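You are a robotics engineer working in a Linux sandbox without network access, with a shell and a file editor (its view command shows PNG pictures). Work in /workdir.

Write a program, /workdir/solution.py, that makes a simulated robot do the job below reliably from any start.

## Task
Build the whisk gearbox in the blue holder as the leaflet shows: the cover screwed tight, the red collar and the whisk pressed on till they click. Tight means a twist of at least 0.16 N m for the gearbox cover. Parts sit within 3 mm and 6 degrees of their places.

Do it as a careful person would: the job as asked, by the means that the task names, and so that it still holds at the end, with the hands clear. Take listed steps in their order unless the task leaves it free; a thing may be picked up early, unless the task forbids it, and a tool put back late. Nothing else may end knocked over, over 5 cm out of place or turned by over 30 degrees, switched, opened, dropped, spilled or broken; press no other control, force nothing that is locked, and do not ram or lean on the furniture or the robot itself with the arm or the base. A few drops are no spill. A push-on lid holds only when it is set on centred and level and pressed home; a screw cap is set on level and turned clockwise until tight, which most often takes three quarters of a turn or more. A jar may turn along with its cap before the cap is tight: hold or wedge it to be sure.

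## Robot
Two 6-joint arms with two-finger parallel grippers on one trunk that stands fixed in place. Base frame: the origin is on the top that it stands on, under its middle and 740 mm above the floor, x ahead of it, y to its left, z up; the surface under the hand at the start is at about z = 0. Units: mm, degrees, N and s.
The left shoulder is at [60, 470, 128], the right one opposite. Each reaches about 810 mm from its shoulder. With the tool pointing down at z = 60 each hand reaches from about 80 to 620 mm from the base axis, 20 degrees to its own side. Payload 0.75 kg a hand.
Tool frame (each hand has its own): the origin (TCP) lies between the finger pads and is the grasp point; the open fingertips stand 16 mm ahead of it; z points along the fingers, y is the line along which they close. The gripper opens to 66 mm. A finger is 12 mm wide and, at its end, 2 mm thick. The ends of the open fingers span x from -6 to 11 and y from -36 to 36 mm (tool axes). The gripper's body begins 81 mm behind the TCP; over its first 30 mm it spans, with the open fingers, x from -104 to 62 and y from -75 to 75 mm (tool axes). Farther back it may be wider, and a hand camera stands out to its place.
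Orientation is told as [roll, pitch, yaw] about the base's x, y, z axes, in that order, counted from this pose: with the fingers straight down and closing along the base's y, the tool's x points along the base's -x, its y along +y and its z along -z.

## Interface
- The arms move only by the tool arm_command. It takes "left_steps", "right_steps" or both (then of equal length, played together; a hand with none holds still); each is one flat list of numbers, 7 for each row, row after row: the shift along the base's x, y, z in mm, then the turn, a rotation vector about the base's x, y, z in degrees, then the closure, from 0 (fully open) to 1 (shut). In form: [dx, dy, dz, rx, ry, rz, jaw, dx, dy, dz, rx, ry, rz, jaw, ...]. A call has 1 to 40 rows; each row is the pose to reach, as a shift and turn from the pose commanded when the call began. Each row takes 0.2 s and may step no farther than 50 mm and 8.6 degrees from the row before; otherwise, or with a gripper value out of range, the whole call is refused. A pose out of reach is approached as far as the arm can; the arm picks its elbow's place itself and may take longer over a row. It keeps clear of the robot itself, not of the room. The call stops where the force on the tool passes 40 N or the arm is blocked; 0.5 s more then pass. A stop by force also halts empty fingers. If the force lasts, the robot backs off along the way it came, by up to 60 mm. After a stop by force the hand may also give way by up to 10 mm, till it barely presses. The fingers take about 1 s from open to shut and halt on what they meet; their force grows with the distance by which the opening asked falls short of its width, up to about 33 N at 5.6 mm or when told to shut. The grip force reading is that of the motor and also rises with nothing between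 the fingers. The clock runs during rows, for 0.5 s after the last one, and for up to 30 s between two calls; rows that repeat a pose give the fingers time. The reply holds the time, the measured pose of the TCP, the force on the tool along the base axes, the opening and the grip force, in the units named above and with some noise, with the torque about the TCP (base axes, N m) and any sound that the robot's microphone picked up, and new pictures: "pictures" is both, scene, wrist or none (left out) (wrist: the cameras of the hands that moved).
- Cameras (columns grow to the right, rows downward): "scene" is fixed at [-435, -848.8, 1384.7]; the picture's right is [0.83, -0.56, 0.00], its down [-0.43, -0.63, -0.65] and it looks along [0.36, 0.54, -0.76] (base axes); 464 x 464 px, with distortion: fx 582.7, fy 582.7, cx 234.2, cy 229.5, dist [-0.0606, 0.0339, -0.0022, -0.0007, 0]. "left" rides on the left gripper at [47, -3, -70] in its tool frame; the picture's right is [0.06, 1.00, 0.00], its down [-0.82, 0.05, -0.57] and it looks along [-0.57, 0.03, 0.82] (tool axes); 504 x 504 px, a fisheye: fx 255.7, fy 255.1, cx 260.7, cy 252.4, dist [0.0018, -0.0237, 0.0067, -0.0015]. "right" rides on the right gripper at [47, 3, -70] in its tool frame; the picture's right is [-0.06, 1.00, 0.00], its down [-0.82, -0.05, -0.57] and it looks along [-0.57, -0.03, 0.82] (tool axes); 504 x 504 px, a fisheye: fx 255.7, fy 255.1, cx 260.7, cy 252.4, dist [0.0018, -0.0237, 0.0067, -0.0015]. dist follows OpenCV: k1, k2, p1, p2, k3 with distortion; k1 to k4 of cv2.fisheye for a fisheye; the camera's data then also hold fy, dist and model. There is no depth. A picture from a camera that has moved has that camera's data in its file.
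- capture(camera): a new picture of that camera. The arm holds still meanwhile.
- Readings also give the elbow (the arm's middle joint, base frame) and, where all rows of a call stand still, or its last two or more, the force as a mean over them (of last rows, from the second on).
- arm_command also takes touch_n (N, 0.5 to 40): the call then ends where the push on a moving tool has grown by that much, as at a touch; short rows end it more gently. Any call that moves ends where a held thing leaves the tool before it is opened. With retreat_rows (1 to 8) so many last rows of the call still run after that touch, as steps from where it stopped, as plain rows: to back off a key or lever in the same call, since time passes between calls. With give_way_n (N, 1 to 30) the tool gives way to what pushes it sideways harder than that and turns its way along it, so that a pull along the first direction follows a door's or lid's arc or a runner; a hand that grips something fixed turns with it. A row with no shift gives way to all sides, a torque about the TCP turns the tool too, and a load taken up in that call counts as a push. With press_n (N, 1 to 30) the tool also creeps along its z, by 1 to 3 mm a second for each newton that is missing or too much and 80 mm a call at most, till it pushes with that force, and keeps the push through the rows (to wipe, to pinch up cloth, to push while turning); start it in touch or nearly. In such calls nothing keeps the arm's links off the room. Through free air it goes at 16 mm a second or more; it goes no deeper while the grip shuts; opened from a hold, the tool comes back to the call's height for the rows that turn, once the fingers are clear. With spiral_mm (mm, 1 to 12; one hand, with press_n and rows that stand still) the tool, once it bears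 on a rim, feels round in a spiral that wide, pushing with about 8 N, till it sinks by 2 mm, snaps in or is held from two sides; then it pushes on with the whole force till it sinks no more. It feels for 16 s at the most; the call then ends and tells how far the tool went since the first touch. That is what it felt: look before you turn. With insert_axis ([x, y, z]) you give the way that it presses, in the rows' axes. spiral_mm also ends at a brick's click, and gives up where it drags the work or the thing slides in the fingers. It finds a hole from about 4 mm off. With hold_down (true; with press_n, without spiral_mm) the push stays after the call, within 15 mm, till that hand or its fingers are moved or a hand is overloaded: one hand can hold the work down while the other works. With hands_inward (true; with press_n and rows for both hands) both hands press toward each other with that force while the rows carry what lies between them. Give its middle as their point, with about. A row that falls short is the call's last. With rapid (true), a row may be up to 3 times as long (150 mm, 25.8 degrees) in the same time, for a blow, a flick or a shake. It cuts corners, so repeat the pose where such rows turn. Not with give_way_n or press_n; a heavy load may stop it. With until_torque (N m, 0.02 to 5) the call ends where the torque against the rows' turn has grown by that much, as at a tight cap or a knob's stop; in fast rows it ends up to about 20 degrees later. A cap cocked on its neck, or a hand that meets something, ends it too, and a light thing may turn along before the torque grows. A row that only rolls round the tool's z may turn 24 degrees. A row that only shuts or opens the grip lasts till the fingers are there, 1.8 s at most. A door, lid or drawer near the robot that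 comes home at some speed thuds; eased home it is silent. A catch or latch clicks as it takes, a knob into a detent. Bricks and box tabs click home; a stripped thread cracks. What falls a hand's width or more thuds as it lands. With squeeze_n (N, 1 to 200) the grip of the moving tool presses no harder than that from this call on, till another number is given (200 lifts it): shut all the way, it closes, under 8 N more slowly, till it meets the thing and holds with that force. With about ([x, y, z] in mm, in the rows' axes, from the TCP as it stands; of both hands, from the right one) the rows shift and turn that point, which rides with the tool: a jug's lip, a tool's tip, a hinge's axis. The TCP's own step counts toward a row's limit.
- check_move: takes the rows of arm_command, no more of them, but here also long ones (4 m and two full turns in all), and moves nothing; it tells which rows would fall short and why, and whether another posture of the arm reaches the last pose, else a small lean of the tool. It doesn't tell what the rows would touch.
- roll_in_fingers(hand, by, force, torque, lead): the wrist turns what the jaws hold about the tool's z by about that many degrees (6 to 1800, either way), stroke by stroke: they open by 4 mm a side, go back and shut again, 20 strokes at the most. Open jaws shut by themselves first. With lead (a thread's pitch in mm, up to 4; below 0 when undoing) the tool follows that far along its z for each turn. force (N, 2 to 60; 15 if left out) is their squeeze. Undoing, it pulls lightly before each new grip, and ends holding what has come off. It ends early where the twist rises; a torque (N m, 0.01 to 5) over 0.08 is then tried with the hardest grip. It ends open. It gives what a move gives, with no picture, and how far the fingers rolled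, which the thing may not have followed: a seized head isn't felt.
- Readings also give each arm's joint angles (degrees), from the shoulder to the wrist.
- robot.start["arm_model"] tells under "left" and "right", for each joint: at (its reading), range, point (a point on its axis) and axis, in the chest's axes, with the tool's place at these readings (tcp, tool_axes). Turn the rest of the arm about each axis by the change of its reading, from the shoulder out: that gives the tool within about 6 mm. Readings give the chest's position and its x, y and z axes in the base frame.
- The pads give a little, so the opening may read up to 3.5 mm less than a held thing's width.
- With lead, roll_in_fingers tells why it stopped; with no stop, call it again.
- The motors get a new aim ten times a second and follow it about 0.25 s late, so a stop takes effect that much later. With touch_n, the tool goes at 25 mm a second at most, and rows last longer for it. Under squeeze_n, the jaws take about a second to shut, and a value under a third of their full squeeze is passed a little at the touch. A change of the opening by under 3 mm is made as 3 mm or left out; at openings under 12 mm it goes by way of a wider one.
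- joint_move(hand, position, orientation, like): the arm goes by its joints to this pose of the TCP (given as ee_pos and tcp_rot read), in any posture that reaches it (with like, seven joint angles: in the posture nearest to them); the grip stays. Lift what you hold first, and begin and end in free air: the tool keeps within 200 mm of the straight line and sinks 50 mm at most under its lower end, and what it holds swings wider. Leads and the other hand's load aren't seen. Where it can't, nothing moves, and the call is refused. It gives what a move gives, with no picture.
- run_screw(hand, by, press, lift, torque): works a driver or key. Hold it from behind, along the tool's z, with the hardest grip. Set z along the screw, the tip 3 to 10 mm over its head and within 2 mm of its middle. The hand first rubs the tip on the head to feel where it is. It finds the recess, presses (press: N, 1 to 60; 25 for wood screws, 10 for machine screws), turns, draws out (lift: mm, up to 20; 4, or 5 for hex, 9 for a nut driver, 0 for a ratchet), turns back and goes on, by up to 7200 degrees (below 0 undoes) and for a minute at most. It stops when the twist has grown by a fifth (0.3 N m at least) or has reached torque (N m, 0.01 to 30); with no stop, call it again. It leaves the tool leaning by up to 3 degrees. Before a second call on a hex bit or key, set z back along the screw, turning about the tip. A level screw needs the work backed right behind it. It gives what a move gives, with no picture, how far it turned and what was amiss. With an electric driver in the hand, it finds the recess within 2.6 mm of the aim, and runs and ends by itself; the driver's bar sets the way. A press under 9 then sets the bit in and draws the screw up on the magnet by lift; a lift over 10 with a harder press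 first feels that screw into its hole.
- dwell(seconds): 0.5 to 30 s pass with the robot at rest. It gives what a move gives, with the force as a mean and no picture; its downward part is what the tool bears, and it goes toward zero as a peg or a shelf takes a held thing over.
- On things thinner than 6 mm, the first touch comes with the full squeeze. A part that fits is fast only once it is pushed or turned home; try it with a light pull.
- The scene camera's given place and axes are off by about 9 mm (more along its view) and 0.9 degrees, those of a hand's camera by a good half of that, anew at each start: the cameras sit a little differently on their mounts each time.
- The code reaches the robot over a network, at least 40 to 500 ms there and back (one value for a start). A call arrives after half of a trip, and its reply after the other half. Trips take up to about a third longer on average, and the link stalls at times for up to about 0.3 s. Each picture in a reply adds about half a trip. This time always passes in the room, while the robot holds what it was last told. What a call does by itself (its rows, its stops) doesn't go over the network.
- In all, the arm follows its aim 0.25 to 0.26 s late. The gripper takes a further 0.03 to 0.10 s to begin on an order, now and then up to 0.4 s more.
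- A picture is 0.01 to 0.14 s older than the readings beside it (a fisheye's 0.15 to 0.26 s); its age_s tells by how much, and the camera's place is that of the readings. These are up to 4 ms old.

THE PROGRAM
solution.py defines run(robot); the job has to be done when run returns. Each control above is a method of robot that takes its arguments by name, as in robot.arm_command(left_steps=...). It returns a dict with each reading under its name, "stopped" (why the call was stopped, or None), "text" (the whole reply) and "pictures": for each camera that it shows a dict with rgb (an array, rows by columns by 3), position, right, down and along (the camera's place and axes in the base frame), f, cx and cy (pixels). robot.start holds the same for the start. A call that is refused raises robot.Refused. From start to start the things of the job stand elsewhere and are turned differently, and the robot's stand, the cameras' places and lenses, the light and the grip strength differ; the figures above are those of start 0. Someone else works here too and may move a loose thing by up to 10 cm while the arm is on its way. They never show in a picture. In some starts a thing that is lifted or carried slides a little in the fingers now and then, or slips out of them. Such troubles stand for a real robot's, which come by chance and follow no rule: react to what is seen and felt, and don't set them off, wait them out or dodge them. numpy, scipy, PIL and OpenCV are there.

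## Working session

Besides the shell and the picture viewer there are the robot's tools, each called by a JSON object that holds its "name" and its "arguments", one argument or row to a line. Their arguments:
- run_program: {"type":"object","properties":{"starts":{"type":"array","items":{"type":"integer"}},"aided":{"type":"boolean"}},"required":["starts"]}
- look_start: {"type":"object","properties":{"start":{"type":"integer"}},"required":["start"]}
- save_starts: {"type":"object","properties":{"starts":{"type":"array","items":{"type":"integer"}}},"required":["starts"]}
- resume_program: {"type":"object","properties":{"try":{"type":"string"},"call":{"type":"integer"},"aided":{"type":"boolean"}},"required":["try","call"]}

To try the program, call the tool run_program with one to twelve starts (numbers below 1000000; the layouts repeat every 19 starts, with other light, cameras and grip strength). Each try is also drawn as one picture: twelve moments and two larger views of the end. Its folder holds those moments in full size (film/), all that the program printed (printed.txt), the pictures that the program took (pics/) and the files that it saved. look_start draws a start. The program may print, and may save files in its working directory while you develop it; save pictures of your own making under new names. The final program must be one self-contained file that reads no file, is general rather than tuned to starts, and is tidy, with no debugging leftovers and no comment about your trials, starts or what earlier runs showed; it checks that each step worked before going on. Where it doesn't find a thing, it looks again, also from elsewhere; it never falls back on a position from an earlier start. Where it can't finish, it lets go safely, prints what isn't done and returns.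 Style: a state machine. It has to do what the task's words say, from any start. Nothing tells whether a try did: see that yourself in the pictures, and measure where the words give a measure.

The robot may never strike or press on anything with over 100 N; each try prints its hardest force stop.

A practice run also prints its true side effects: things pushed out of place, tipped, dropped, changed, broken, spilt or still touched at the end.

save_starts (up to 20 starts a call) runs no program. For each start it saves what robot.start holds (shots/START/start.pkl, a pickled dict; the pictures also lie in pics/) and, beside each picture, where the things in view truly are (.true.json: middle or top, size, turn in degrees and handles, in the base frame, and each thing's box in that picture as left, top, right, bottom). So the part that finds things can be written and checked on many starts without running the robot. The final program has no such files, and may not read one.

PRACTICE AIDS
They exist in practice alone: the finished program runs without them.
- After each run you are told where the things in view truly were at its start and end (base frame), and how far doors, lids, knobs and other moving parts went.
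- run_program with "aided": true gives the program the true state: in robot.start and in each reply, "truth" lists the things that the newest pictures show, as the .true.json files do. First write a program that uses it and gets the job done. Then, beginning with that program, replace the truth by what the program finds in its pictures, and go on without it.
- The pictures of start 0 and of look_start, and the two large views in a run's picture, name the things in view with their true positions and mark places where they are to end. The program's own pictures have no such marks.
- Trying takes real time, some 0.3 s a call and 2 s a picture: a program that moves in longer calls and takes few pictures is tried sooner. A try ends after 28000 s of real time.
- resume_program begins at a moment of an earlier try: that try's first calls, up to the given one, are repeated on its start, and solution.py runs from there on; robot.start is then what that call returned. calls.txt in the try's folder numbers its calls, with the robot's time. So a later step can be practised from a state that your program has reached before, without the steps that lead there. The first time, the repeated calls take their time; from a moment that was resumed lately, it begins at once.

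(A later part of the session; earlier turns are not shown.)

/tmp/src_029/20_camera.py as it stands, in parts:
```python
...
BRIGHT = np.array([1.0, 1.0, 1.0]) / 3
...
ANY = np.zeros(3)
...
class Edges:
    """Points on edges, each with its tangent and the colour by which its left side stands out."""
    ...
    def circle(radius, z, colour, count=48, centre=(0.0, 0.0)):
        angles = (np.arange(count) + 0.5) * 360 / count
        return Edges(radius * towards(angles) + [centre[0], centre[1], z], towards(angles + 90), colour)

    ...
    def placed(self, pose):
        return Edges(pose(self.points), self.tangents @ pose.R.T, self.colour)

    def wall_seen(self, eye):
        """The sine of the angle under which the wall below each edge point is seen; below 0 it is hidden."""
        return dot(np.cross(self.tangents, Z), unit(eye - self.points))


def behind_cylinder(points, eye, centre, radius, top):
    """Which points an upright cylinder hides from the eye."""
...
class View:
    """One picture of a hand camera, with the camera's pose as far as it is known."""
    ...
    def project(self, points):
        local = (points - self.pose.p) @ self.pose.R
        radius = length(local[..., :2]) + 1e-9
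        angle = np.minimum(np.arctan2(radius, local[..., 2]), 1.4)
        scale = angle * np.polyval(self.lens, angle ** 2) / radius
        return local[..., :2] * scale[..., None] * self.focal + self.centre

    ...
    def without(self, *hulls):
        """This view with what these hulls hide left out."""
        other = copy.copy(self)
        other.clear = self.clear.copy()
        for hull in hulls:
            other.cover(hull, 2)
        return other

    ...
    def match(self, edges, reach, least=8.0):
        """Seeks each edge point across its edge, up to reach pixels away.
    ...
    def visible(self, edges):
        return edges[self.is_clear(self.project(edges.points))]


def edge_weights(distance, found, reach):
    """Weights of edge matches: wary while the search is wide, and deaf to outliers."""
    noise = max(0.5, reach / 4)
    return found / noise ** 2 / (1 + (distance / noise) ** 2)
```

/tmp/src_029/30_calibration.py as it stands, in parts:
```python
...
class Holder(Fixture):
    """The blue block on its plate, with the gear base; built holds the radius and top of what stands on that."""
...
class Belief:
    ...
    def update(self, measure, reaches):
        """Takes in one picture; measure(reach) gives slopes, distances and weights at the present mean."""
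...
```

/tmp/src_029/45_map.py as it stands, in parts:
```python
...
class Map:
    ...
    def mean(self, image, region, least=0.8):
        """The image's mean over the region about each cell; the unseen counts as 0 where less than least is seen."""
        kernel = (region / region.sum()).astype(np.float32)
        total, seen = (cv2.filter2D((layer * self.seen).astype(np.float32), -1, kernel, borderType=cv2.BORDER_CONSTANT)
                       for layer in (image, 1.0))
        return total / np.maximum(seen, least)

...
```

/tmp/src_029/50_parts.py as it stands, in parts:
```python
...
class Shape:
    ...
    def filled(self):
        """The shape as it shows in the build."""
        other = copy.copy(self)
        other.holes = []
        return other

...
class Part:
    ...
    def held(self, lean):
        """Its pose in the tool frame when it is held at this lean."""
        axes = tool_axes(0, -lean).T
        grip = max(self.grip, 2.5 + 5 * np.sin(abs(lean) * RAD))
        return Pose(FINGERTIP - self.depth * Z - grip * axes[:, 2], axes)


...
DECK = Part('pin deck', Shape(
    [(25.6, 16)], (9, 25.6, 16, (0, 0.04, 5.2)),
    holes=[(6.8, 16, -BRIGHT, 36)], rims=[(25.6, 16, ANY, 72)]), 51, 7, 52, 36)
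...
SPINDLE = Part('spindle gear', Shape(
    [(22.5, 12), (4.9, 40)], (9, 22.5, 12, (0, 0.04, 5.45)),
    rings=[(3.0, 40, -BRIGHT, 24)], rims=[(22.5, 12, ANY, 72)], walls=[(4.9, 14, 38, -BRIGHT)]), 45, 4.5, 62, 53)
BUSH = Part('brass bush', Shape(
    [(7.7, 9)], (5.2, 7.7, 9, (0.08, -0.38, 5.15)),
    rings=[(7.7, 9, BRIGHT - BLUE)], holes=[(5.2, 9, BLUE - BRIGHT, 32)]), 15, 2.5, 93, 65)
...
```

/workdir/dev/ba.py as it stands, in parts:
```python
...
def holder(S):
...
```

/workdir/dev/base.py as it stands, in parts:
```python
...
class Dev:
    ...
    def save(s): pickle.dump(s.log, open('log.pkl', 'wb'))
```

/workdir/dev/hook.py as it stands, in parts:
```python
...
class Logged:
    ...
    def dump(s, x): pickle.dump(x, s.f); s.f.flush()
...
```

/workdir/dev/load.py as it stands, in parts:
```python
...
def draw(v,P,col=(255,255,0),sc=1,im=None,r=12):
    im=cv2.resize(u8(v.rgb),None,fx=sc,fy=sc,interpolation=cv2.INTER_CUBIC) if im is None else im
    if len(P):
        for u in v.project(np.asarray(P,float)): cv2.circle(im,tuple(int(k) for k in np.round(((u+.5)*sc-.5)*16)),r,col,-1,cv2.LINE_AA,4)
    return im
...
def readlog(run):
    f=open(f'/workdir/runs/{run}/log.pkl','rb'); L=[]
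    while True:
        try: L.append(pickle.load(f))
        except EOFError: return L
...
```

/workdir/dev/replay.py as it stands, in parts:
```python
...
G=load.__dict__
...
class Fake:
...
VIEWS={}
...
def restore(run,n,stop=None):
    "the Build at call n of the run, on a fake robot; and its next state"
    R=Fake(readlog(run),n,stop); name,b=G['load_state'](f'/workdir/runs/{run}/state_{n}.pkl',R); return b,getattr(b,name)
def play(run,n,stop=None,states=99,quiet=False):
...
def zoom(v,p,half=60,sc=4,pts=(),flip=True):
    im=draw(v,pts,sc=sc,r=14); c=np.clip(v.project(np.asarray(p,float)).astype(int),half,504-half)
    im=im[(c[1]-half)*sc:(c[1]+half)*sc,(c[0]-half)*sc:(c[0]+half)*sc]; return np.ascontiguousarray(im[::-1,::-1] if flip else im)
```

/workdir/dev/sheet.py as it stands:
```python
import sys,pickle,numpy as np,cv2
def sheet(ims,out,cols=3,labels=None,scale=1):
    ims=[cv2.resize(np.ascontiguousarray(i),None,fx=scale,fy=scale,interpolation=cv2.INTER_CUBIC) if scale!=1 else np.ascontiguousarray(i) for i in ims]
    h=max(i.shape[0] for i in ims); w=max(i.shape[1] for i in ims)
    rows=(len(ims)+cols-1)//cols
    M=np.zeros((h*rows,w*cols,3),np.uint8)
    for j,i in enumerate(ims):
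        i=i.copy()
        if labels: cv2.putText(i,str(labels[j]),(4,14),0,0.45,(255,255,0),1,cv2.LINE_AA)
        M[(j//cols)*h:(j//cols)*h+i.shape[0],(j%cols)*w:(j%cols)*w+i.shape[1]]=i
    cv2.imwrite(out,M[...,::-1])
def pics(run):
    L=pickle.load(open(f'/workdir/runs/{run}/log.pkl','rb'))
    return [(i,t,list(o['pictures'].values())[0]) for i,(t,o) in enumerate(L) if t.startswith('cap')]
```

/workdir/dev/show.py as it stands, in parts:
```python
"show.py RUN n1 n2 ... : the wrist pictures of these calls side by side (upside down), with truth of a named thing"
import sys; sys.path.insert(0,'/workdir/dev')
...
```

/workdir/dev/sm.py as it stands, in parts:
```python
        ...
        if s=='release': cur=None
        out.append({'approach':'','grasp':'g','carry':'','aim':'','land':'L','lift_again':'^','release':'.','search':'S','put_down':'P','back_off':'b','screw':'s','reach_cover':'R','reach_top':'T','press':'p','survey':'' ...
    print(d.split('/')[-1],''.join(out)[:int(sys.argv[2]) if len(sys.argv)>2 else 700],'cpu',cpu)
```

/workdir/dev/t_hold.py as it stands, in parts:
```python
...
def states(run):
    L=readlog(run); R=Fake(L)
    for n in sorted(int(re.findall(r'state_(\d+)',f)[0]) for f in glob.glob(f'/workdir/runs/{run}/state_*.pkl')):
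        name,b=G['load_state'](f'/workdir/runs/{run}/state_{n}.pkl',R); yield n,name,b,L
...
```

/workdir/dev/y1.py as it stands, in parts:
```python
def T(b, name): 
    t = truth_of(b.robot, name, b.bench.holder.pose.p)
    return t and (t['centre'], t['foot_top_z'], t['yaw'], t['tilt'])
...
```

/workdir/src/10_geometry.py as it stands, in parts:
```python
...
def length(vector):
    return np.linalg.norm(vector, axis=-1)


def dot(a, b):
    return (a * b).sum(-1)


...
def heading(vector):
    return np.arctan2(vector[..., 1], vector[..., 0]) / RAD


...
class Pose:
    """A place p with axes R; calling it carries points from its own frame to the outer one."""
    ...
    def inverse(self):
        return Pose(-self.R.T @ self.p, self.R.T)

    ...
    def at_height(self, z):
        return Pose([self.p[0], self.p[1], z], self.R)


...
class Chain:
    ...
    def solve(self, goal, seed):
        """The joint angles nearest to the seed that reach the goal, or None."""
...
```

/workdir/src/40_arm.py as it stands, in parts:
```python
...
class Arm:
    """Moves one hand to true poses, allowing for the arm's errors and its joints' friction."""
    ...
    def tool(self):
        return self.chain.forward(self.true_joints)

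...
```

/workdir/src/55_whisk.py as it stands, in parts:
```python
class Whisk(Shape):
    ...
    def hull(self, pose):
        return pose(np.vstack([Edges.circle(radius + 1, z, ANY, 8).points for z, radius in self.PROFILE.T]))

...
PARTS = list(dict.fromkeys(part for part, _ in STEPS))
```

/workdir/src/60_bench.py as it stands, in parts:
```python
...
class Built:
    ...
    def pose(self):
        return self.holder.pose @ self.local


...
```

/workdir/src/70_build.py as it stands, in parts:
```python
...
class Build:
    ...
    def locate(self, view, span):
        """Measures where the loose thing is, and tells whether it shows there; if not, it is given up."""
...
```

```bash
cd /workdir; cat > /tmp/a.py <<'E'
import sys; sys.path.insert(0,'/workdir/dev')
from replay import *
from PIL import Image
ims=[]
for n,stop in ((120,123),(133,136),(138,140),(142,145)):
    b=play('031_start17',n,stop,1)
    deck=[t for t in b.bench.built if t.part is DECK][0]
    print(n,'holder',b.bench.holder.pose.p,heading(b.bench.holder.pose.R[:,0]),'deck local',deck.local.p,heading(deck.local.R[:,0]))
    k=min(k for k in VIEWS if k>=n); v=VIEWS[k]
    pts=np.vstack([deck.pose(Edges.circle(25.6,16,ANY,60).points),deck.pose(Edges.circle(6.8,16,ANY,24).points)]+[deck.pose(Edges.circle(1.9,z,ANY,10,p).points) for p in Holder.PINS for z in (16,26)])
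    ims.append(zoom(v,deck.pose([0,0,20]),90,4,pts)); VIEWS.clear()
Image.fromarray(np.vstack([np.hstack(ims[:2]),np.hstack(ims[2:])])).save('/workdir/v/a.png')
L=readlog('031_start17')
print([t for t in L[133][2]['truth'] if 'deck' in t['name'] or 'holder' in t['name'] or 'base' in t['name']])
E
python /tmp/a.py
```

```text
 123 t 302.3 release    pin deck     r op 60.5 F[ 2.3 11.1 -3.5] local[ 0.1  2.  36.1] presence0.92 TRUE[150, 111, 49] z36 tilt0 yaw-89 
120 holder [147.7 106.7   0. ] -0.38669940904259453 deck local [ 0.1  2.  36.1] 9.0
 136 t 328.8 aim        black planet l op 11.5 F[ 0.8 -1.8  3.1] miss[0.2 0.3 2.2] held[ 2.9 -0.  18.7] tilt0.2 fit0.86 TRUE[162, 114, 69] z64 tilt0 yaw-61 
133 holder [147.6 106.7   0. ] -0.3870206607203131 deck local [ 0.5  0.5 36.1] 14.499999999999998
 140 t 336.7 aim        black planet l op 11.5 F[ 0.6 -0.1  3.9] miss[-0.2  0.4  3.3] held[ 2.4  0.1 18.3] tilt0.2 fit0.75 TRUE[161, 113, 71] z67 tilt1 yaw-55 
138 holder [147.6 106.7   0. ] -0.38589909319324506 deck local [ 0.6 -1.6 36.1] 19.999999999999996
 145 t 345.8 aim        black planet l op 11.5 F[ 1.8 -6.8 -0.8] miss[-0.5  0.1  3.8] held[ 2.2  0.  18. ] tilt0.3 fit0.80 TRUE[161, 113, 72] z67 tilt1 yaw-60 
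142 holder [147.6 106.7   0. ] -0.3867983788829537 deck local [-1.3 -1.1 36.1] 15.499999999999996
[{'name': 'pin deck', 'centre': [150.0, 111.0, 49.0], 'size': [51.0, 51.0, 26.0], 'yaw': -89.0, 'tilt': 0, 'foot_top_z': [36.0, 62.0]}, {'name': 'gear base', 'centre': [150.0, 110.0, 26.0], 'size': [58.0, 58.0, 40.0], 'yaw': -90.0, 'tilt': 0, 'foot_top_z': [6.0, 46.0]}]
```

View /workdir/v/a.png

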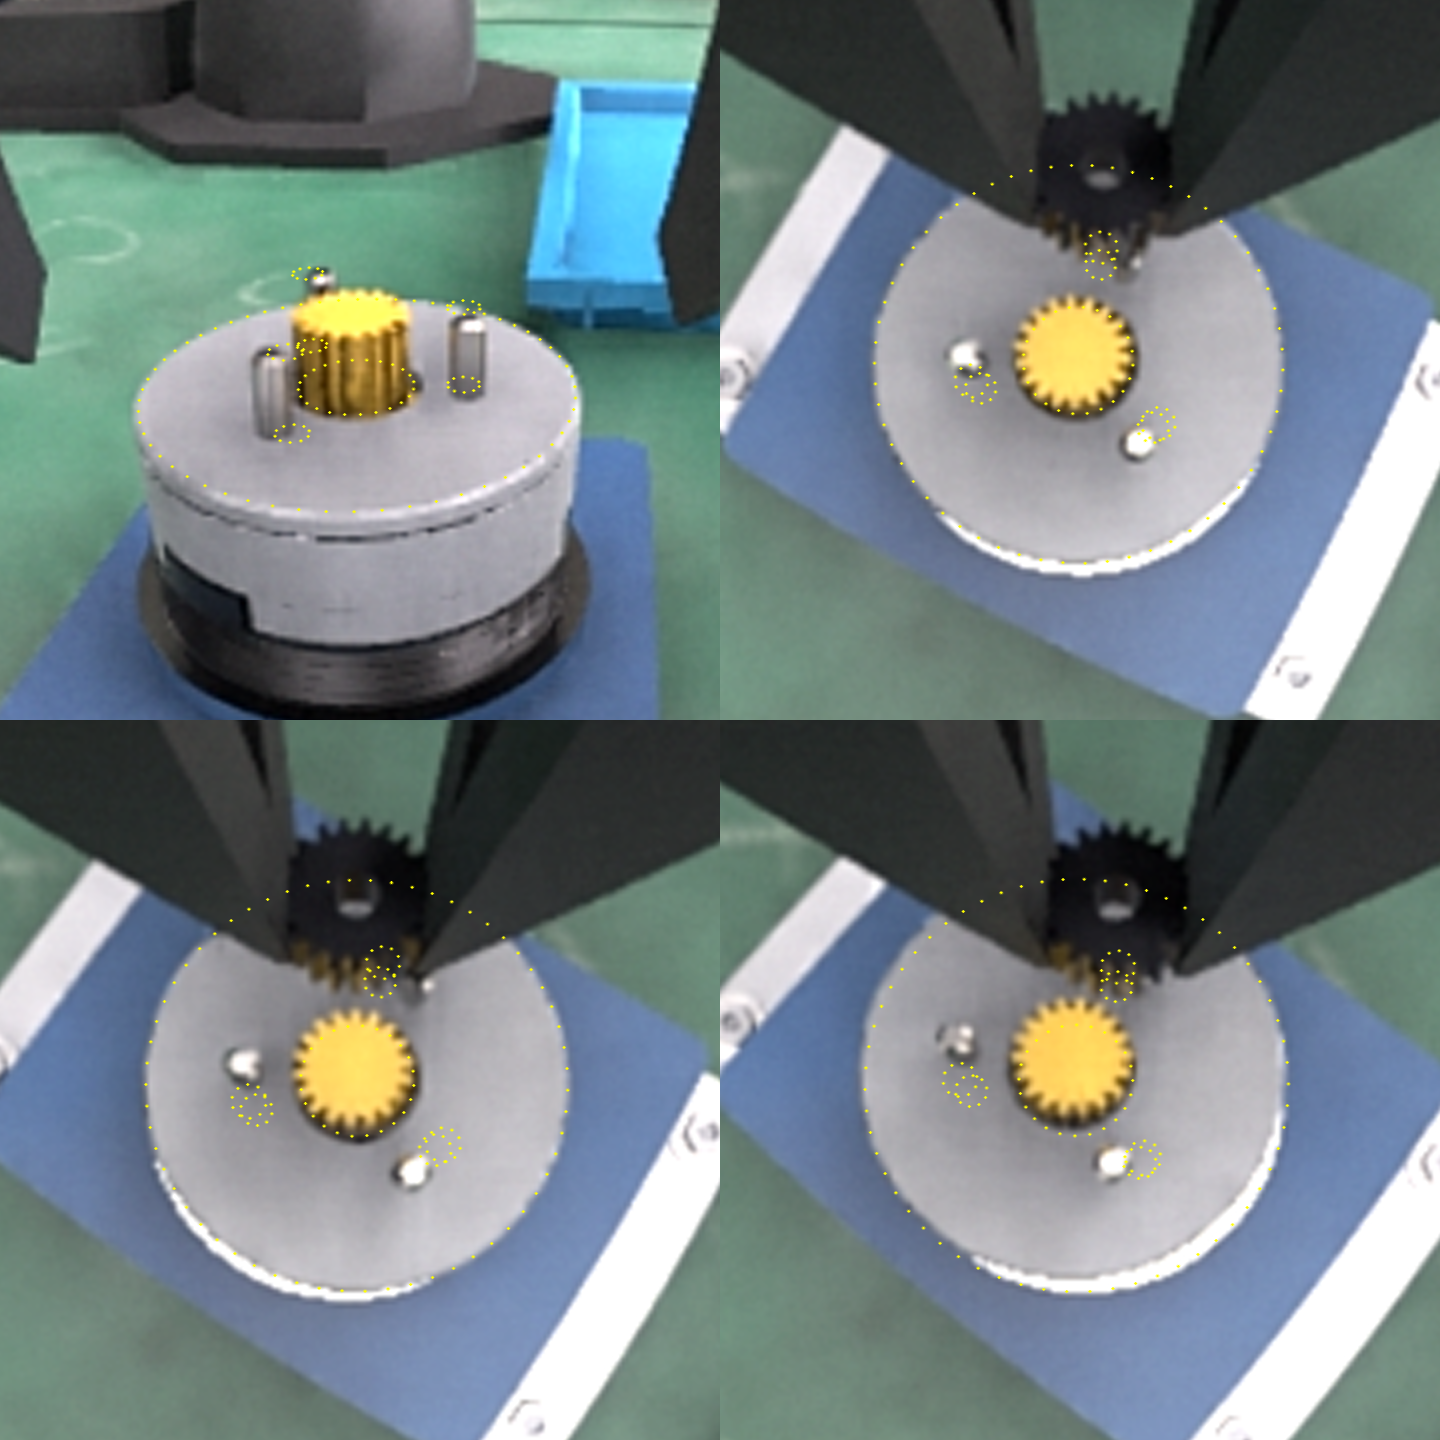

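```bash
cd /workdir; cat > dev/collect.py <<'E'
"collect.py RUN... : every look of a try as it was believed then -> /tmp/col/RUN.pkl (state name, part, view data, poses, truth)"
import sys; sys.path.insert(0,'/workdir/dev')
from replay import *
import glob,re,pickle
os.makedirs('/tmp/col',exist_ok=True)
def collect(run):
    L=readlog(run); out=[]; ns=sorted(int(re.findall(r'state_(\d+)',f)[0]) for f in glob.glob(f'/workdir/runs/{run}/state_*.pkl'))
    for n,nxt in zip(ns,ns[1:]+[len(L)-1]):
        R=Fake(L,n,nxt); name,b=G['load_state'](f'/workdir/runs/{run}/state_{n}.pkl',R)
        if name in('screw','finish','back_off','press'): continue
        def spy(self,*a,**k):
            v=_look0(self,*a,**k); m=self.robot.n; pic=L[m][2]['pictures'][self.side]
            out.append(dict(n=m,state=name,side=self.side,part=PARTS.index(b.part) if b.thing else None,step=len(b.bench.built),pic=pic,gains=self.eye.gains,pose=(v.pose.p,v.pose.R),tool=(v.tool.p,v.tool.R),clear=v.clear,
              holder=(b.bench.holder.pose.p,b.bench.holder.pose.R),held=None if self.load is None else (b.held.p,b.held.R),thing=(b.thing.pose.p,b.thing.pose.R) if b.thing else None,opening=self.opening,
              truth=L[m][2].get('truth') or self.robot.truth,matched={f.name:x for f,x in v.matched.items()}))
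            return v
        Arm.look=spy
        try: getattr(b,name)()
        except (Done,Trouble,R.Refused): pass
        except Exception as e: print(run,n,name,repr(e))
    pickle.dump(out,open(f'/tmp/col/{run}.pkl','wb')); print(run,len(out))
import replay; _look0=replay._look; G['note']=lambda *a:None
for run in sys.argv[1:]: collect(run)
E
cat > dev/col.py <<'E'
import sys; sys.path.insert(0,'/workdir/dev')
from load import *
from PIL import Image
class Rec:
    def __init__(s,run,d):
        s.__dict__.update(d); s.run=run; s.part=None if s.part is None else PARTS[s.part]
        for k in('pose','tool','holder','held','thing'): setattr(s,k,d[k] and Pose(*d[k]))
    def view(s):
        v=View(s.pic,s.pose,s.gains); v.clear=s.clear.copy(); v.tool=s.tool; return v
    def true(s,name,near=None):
        c=[t for t in s.truth or [] if t['name']==name]
        return min(c,key=lambda t:length(np.array(t['centre'][:2])-(s.tool.p if near is None else near)[:2])) if c else None
def recs(pat='*'):
    for f in sorted(glob.glob(f'/tmp/col/{pat}.pkl')):
        for d in pickle.load(open(f,'rb')): yield Rec(os.path.basename(f)[:-4],d)
def zoom(v,p,half=60,sc=4,pts=(),text=''):
    im=draw(v,pts,sc=sc,r=12); c=np.clip(v.project(np.asarray(p,float)).astype(int),half,504-half)
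    im=np.ascontiguousarray(im[(c[1]-half)*sc:(c[1]+half)*sc,(c[0]-half)*sc:(c[0]+half)*sc][::-1,::-1]); cv2.putText(im,text,(4,14),0,.45,(255,0,255)); return im
def grid(ims,cols,path='/workdir/v/a.png'):
    ims=list(ims)
    while len(ims)%cols: ims.append(ims[0]*0)
    Image.fromarray(np.vstack([np.hstack(ims[i:i+cols]) for i in range(0,len(ims),cols)])).save(path)
E
(time python dev/collect.py 031_start1 031_start2 031_start3) 2>&1 | tail -8 & (python dev/collect.py 031_start4 031_start17 031_start11 2>&1 | tail -8); wait
```

```text
031_start4 133
031_start17 209
031_start11 20
031_start1 167
031_start2 114
031_start3 111

real	2m41.004s
user	2m37.702s
sys	0m2.053s
```

```bash
cd /workdir; cat > /tmp/a.py <<'E'
import sys; sys.path.insert(0,'/workdir/dev')
from col import *
ims=[]
for r in recs():
    if r.part in (SPINDLE,) and r.state=='release' or r.part is BUSH and r.state=='aim':
        v=r.view(); nominal=r.holder.at_height(53)
        if r.state=='aim' and last==(r.run,r.n-1): continue
        last=(r.run,r.n)
        vv=v.without(v.tool(BUSH.shape.hull(r.held))) if r.held else v
        pose,fit=SPINDLE.shape.filled().locate(vv,nominal,(1.5,1.5,.1))
        t=r.true('spindle gear'); b=r.true('gear base')
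        print(r.run,r.n,r.state,(r.holder.inverse()@pose).p,round(fit,2),t and (t['centre'],t['tilt']),b and b['centre'],{k:(round(x[0],2),x[1]) for k,x in r.matched.items()})
        pts=np.vstack([nominal(Edges.circle(22.5,12,ANY,60).points),nominal(Edges.circle(4.9,40,ANY,16).points)]+([v.tool(r.held(Edges.circle(7.7,9,ANY,20).points))] if r.held else []))
        if len(ims)<16: ims.append(zoom(v,nominal([0,0,30]),66,3,pts,f'{r.run[4:]} {r.n}'))
grid(ims,4)
E
python /tmp/a.py
```

```text
031_start1 188 release [ 0.74  0.79 52.94] 0.76 ([201.0, -38.0, 73.0], 0) [200.0, -40.0, 26.0] {'holder': (np.float64(0.98), 108), 'whisk block': (np.float64(1.0), 45)}
031_start1 197 aim [-2.33  1.7  53.01] 0.67 ([201.0, -38.0, 73.0], 0) [200.0, -40.0, 26.0] {'holder': (np.float64(0.96), 79), 'whisk block': (np.float64(1.0), 14), 'white tray': (np.float64(1.0), 14)}
031_start1 202 aim [ 1.69  1.46 52.97] 0.83 ([201.0, -38.0, 73.0], 0) [200.0, -40.0, 26.0] {'holder': (np.float64(0.99), 75), 'whisk block': (np.float64(1.0), 13)}
031_start1 206 aim [ 2.06  0.19 52.95] 0.53 ([201.0, -40.0, 73.0], 0) [200.0, -40.0, 26.0] {'holder': (np.float64(1.0), 72), 'whisk block': (np.float64(1.0), 13)}
031_start1 211 aim [ 2.05 -0.43 52.94] 0.68 ([201.0, -40.0, 73.0], 0) [200.0, -40.0, 26.0] {'holder': (np.float64(1.0), 72), 'whisk block': (np.float64(1.0), 13)}
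031_start1 215 aim [ 2.17 -0.6  52.94] 0.63 ([201.0, -40.0, 73.0], 0) [200.0, -40.0, 26.0] {'holder': (np.float64(0.96), 72), 'whisk block': (np.float64(1.0), 14)}
031_start1 233 aim [ 1.27 -0.19 52.94] 0.82 ([201.0, -41.0, 73.0], 0) [200.0, -40.0, 26.0] {'holder': (np.float64(1.0), 70), 'whisk block': (np.float64(1.0), 60)}
031_start1 238 aim [ 1.43 -0.76 52.95] 0.85 ([201.0, -41.0, 73.0], 0) [200.0, -40.0, 26.0] {'holder': (np.float64(1.0), 72), 'whisk block': (np.float64(1.0), 60)}
031_start1 242 aim [ 1.46 -1.16 52.96] 0.86 ([201.0, -42.0, 73.0], 0) [200.0, -40.0, 26.0] {'holder': (np.float64(0.99), 69), 'whisk block': (np.float64(1.0), 59)}
031_start1 249 aim [ 0.86 -0.23 52.96] 0.79 ([201.0, -41.0, 73.0], 0) [200.0, -40.0, 26.0] {'holder': (np.float64(1.0), 70), 'whisk block': (np.float64(1.0), 60)}
031_start2 191 release [ 0.52 -0.65 52.94] 0.72 ([250.0, 10.0, 73.0], 0) [250.0, 10.0, 26.0] {'holder': (np.float64(1.0), 109), 'whisk block': (np.float64(1.0), 26), 'blue tray': (np.float64(1.0), 29)}
031_start2 200 aim [ 0.71 -0.91 52.96] 0.51 ([250.0, 10.0, 73.0], 0) [250.0, 10.0, 26.0] {'holder': (np.float64(1.0), 76), 'whisk block': (np.float64(1.0), 60), 'white tray': (np.float64(1.0), 19)}
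031_start2 203 aim [ 0.73 -0.8  53.  ] 1.0 ([250.0, 10.0, 73.0], 0) [250.0, 10.0, 26.0] {'holder': (np.float64(1.0), 80), 'whisk block': (np.float64(1.0), 43), 'white tray': (np.float64(1.0), 18)}
031_start3 177 release [ 1.    0.89 52.93] 0.84 ([251.0, 11.0, 73.0], 0) [250.0, 10.0, 26.0] {'holder': (np.float64(0.99), 112), 'whisk block': (np.float64(1.0), 44), 'blue tray': (np.float64(1.0), 17)}
031_start3 186 aim [ 2.03  0.99 52.97] 0.83 ([251.0, 11.0, 73.0], 0) [250.0, 10.0, 26.0] {'holder': (np.float64(1.0), 71)}
031_start4 255 release [ 0.14  0.91 52.97] 0.59 ([150.0, 10.0, 73.0], 0) [150.0, 10.0, 26.0] {'holder': (np.float64(0.91), 101), 'whisk block': (np.float64(1.0), 39)}
031_start4 264 aim [ 0.96  0.41 52.96] 0.68 ([150.0, 10.0, 73.0], 0) [150.0, 10.0, 26.0] {'holder': (np.float64(1.0), 84), 'whisk block': (np.float64(1.0), 24), 'blue tray': (np.float64(1.0), 13)}
031_start4 271 aim [ 1.19 -0.99 52.97] 0.57 ([150.0, 9.0, 73.0], 0) [150.0, 10.0, 26.0] {'holder': (np.float64(1.0), 81), 'whisk block': (np.float64(1.0), 25)}
```

View /workdir/v/a.png

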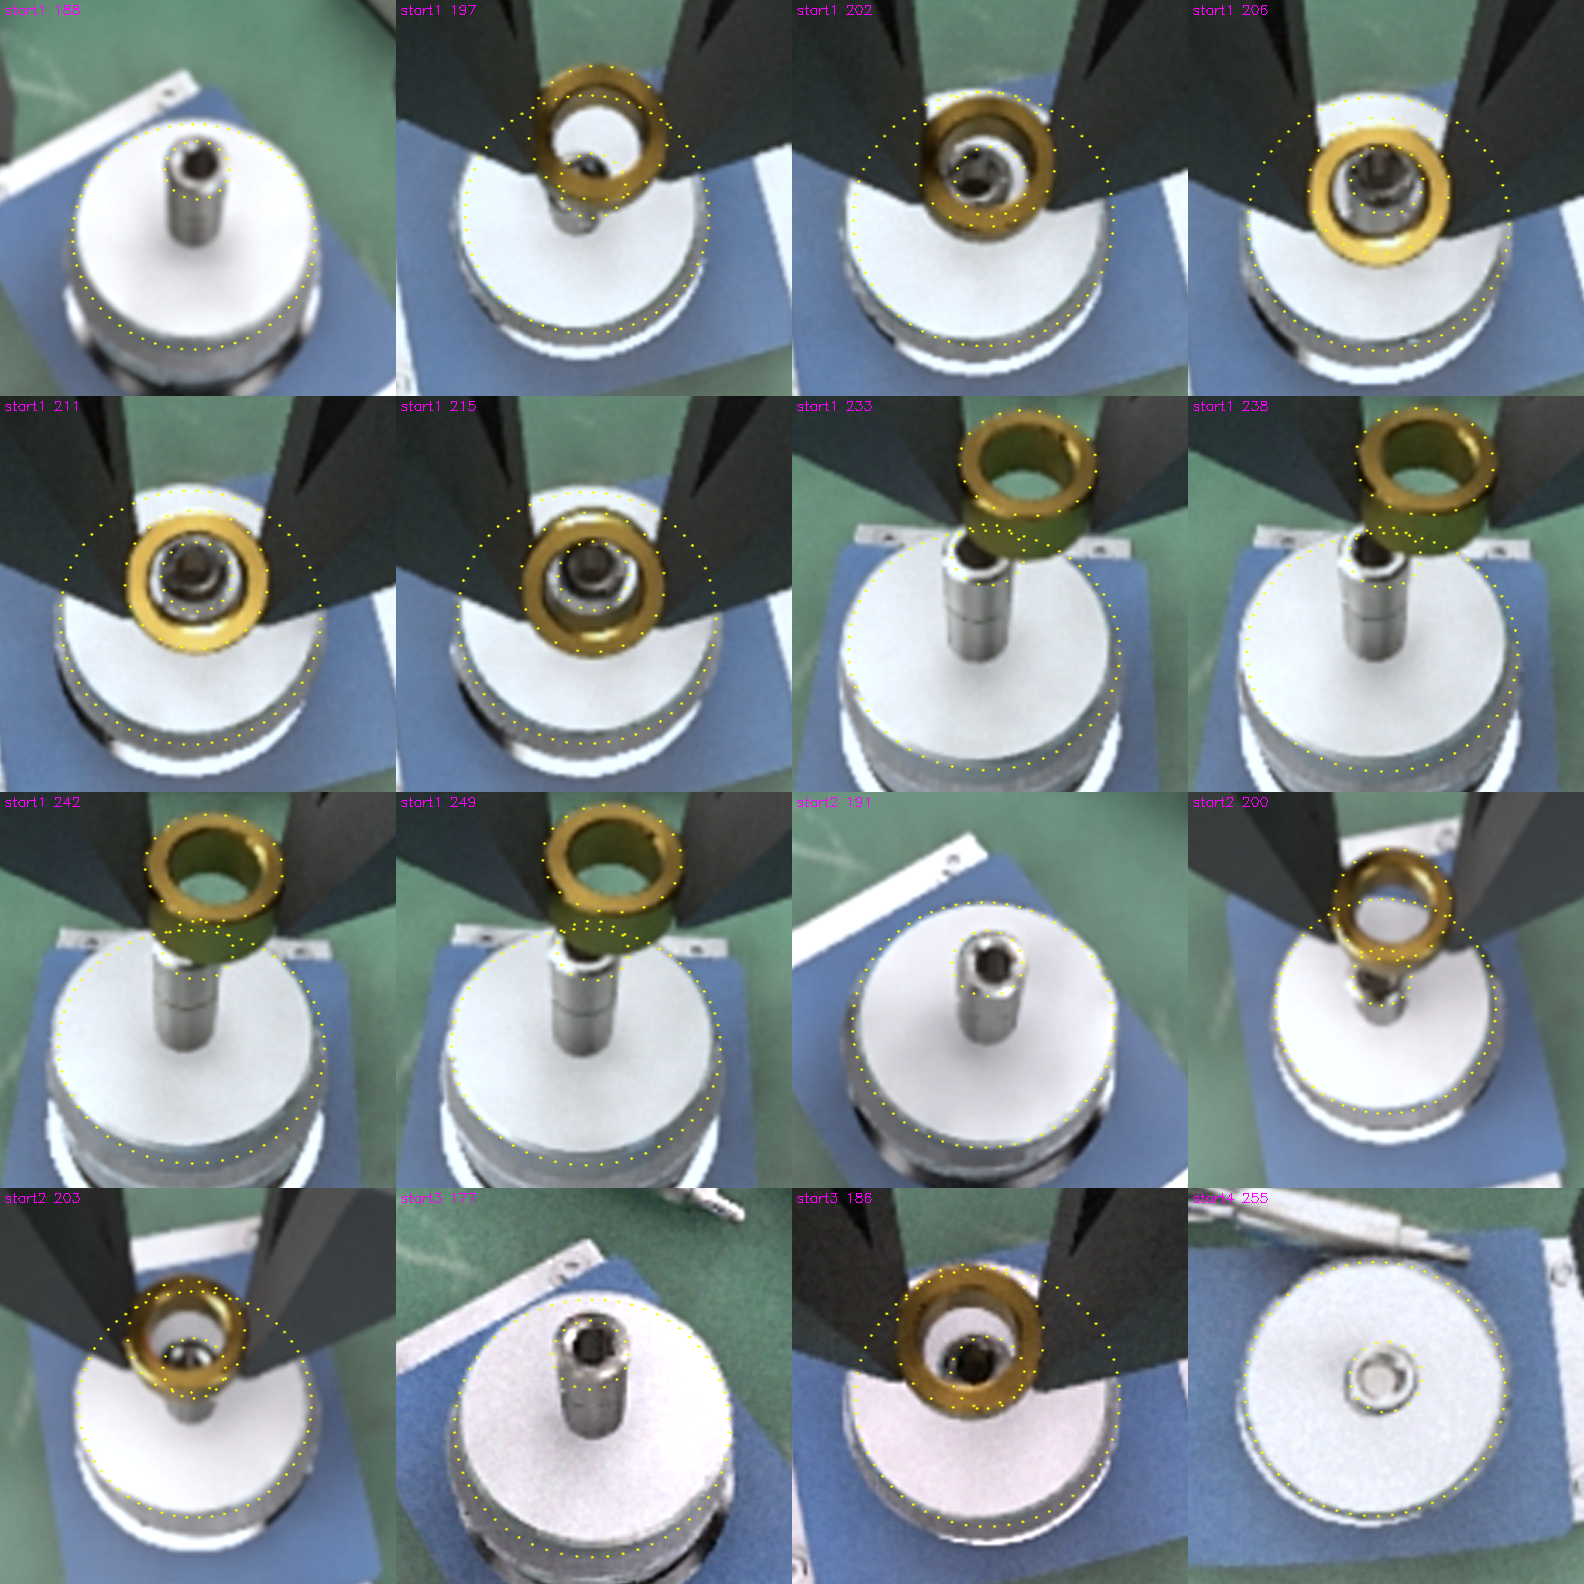

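```bash
cd /workdir; cat > /tmp/a.py <<'E'
import sys; sys.path.insert(0,'/workdir/dev')
from col import *
ims=[]
want={('031_start4',255):(53,),('031_start1',233):(53,),('031_start17',133):(36,),('031_start17',123):(36,)}
for r in recs():
    if (r.run,r.n) in want:
        v=r.view(); nominal=r.holder.at_height(want[r.run,r.n][0])
        ims.append(zoom(v,nominal([0,0,15]),65,6,[],f'{r.run[4:]} {r.n}'))
grid(ims,2)
E
python /tmp/a.py
```

```text
(no output)
```

View /workdir/v/a.png

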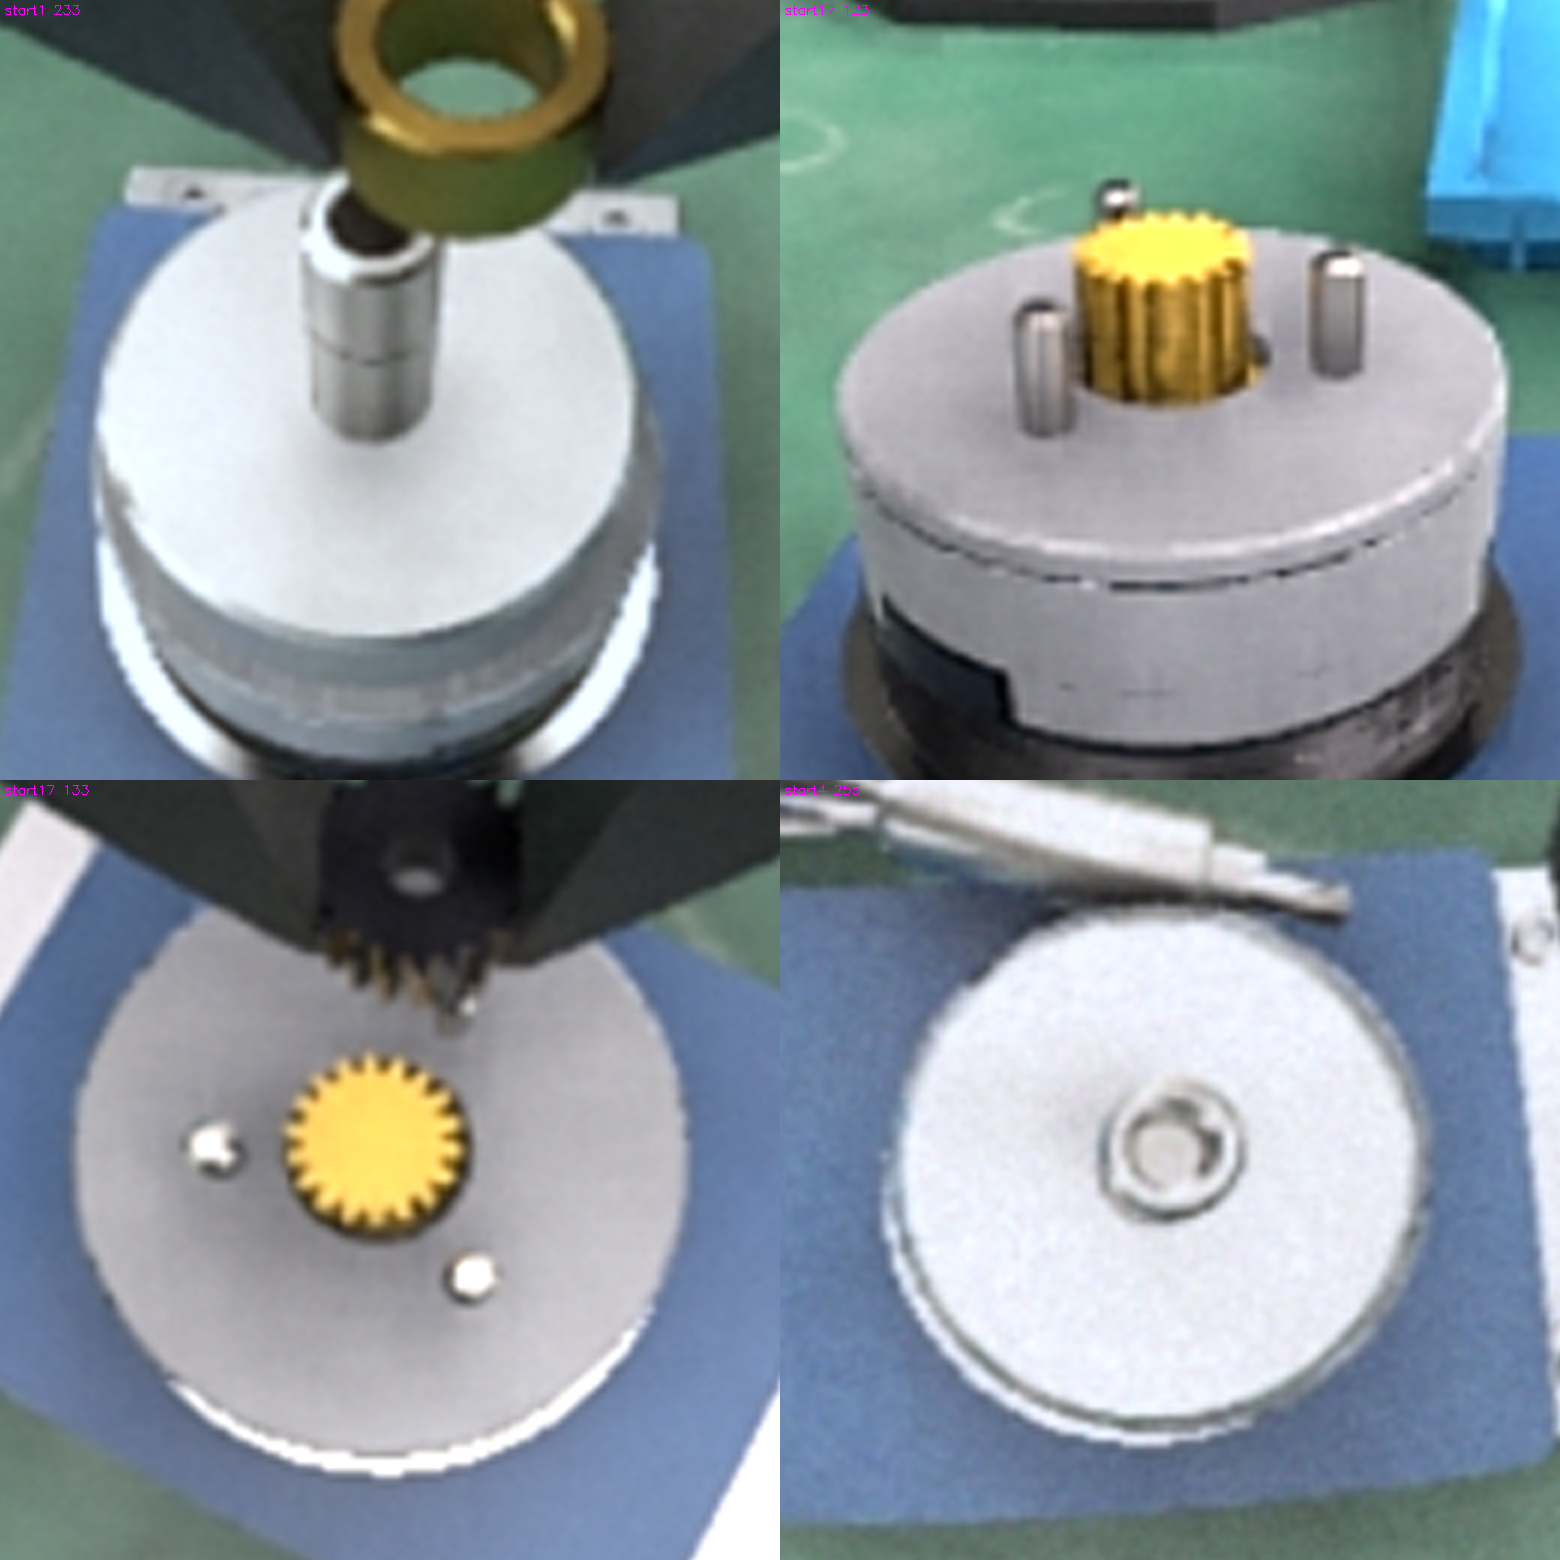

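```bash
cd /workdir; cat > /tmp/a.py <<'E'
import sys; sys.path.insert(0,'/workdir/dev')
from col import *
def fitring(v,pose,r,z,col,sel=None,n=90,reaches=(8,5,3,2,2),free=True):
    c=np.zeros(3)
    for reach in reaches:
        e=Edges.circle(r+c[2],z,col,n,c[:2]).placed(pose)
        if sel: e=e[sel(e)]
        e=v.visible(e)
        if len(e)<8: return c*np.nan,0,0
        d,s,f=v.match(e,reach,6); w=edge_weights(d,f,reach)
        J=np.c_[s@pose.R[:,:2],dot(s,np.cross(e.tangents,Z))*free]
        c+=np.linalg.solve(J.T@(J*w[:,None])+np.eye(3)*.01,J.T@(w*d))
    return c,round((f&(abs(d)<.8)).mean(),2),len(e)
for r in recs():
    if r.part in (SPINDLE,) and r.state=='release' or r.part is BUSH and r.state=='aim':
        v=r.view(); nominal=r.holder.at_height(53); eye=v.pose.p
        if r.state=='aim' and last==(r.run,r.n-1): continue
        last=(r.run,r.n)
        vv=v.without(v.tool(BUSH.shape.hull(r.held))) if r.held else v
        t=r.true('spindle gear'); b=r.true('gear base')
        hid=lambda e:~behind_cylinder(e.points,eye,nominal.p,7.5,94)
        a=fitring(vv,nominal,22.2,12,BRIGHT,hid)
        f=fitring(vv,nominal+nominal.R@np.r_[a[0][:2],0],4.9,12,-BRIGHT,lambda e:e.wall_seen(eye)>.03,36,(3,2,2),False)
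        h=fitring(vv,nominal+nominal.R@np.r_[a[0][:2],0],3.0,40,-BRIGHT,None,36,(3,2,2))
        print(r.run[4:],r.n,r.state,np.array(t['centre'][:2])-b['centre'][:2],'face',*a,'foot',*f,'hole',*h,'sight',(nominal.inverse()(eye))[:3].round())
E
python /tmp/a.py
```

```text
start1 188 release [1. 2.] face [ 1.03  1.24 -0.2 ] 0.97 90 foot [-0.16  0.15  0.  ] 1.0 16 hole [-0.07 -0.75 -0.29] 0.86 36 sight [-28. -39. 147.]
start1 197 aim [1. 2.] face [ 0.83  1.75 -0.44] 1.0 51 foot [-0.03 -0.03  0.  ] 1.0 12 hole [nan nan nan] 0 0 sight [-19.   8. 153.]
start1 202 aim [1. 2.] face [ 1.    1.65 -0.3 ] 1.0 46 foot [nan nan nan] 0 0 hole [nan nan nan] 0 0 sight [-21.   9. 143.]
start1 206 aim [1. 0.] face [ 1.42  0.31 -0.25] 1.0 51 foot [nan nan nan] 0 0 hole [nan nan nan] 0 0 sight [-24.  10. 141.]
start1 211 aim [1. 0.] face [ 1.54 -0.25 -0.22] 1.0 52 foot [nan nan nan] 0 0 hole [nan nan nan] 0 0 sight [-23.   9. 142.]
start1 215 aim [1. 0.] face [ 1.64 -0.41 -0.21] 1.0 51 foot [nan nan nan] 0 0 hole [nan nan nan] 0 0 sight [-24.   9. 143.]
start1 233 aim [ 1. -1.] face [ 1.35 -0.91 -0.27] 0.79 72 foot [-0.12 -0.03  0.  ] 1.0 16 hole [0.05 0.46 0.04] 1.0 15 sight [ -1.  55. 129.]
start1 238 aim [ 1. -1.] face [ 1.76 -1.43 -0.12] 0.65 72 foot [-0.39 -0.1   0.  ] 1.0 16 hole [-0.06  0.58 -0.15] 1.0 15 sight [ -2.  56. 129.]
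start1 242 aim [ 1. -2.] face [ 1.74 -1.92 -0.11] 0.83 69 foot [-0.41 -0.32  0.  ] 1.0 16 hole [nan nan nan] 0 0 sight [  1.  59. 130.]
start1 249 aim [ 1. -1.] face [ 1.1  -1.27 -0.2 ] 0.67 72 foot [-0.26 -0.11  0.  ] 1.0 16 hole [nan nan nan] 0 0 sight [  0.  57. 129.]
start2 191 release [0. 0.] face [ 0.87 -0.26 -0.14] 0.84 90 foot [-0.13  0.08  0.  ] 1.0 16 hole [-0.15 -0.55 -0.24] 0.81 36 sight [-23. -30. 140.]
start2 200 aim [0. 0.] face [ 0.65 -0.42 -0.3 ] 0.93 58 foot [-0.03  0.01  0.  ] 1.0 14 hole [-0.17  0.25  0.84] 0.8 15 sight [  2.  26. 167.]
start2 203 aim [0. 0.] face [ 0.64 -1.11  0.34] 0.96 50 foot [nan nan nan] 0 0 hole [nan nan nan] 0 0 sight [  5.  28. 158.]
start3 177 release [1. 1.] face [ 1.5   1.23 -0.12] 0.84 90 foot [-0.31  0.17  0.  ] 1.0 16 hole [-0.38 -0.55 -0.18] 0.92 36 sight [-20. -34. 132.]
start3 186 aim [1. 1.] face [ 1.25  1.21 -0.35] 1.0 45 foot [nan nan nan] 0 0 hole [nan nan nan] 0 0 sight [-14.   3. 142.]
start4 255 release [0. 0.] face [0.64 0.26 0.01] 0.79 90 foot [nan nan nan] 0 0 hole [-0.53  0.4   0.21] 0.89 36 sight [ -7.   7. 146.]
start4 264 aim [0. 0.] face [ 0.15  0.2  -0.34] 1.0 56 foot [-0.14  0.02  0.  ] 1.0 14 hole [nan nan nan] 0 0 sight [-26.  -8. 153.]
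start4 271 aim [ 0. -1.] face [ 0.42 -1.15 -0.28] 1.0 50 foot [-0.17  0.03  0.  ] 1.0 15 hole [nan nan nan] 0 0 sight [-29.  -9. 150.]
```

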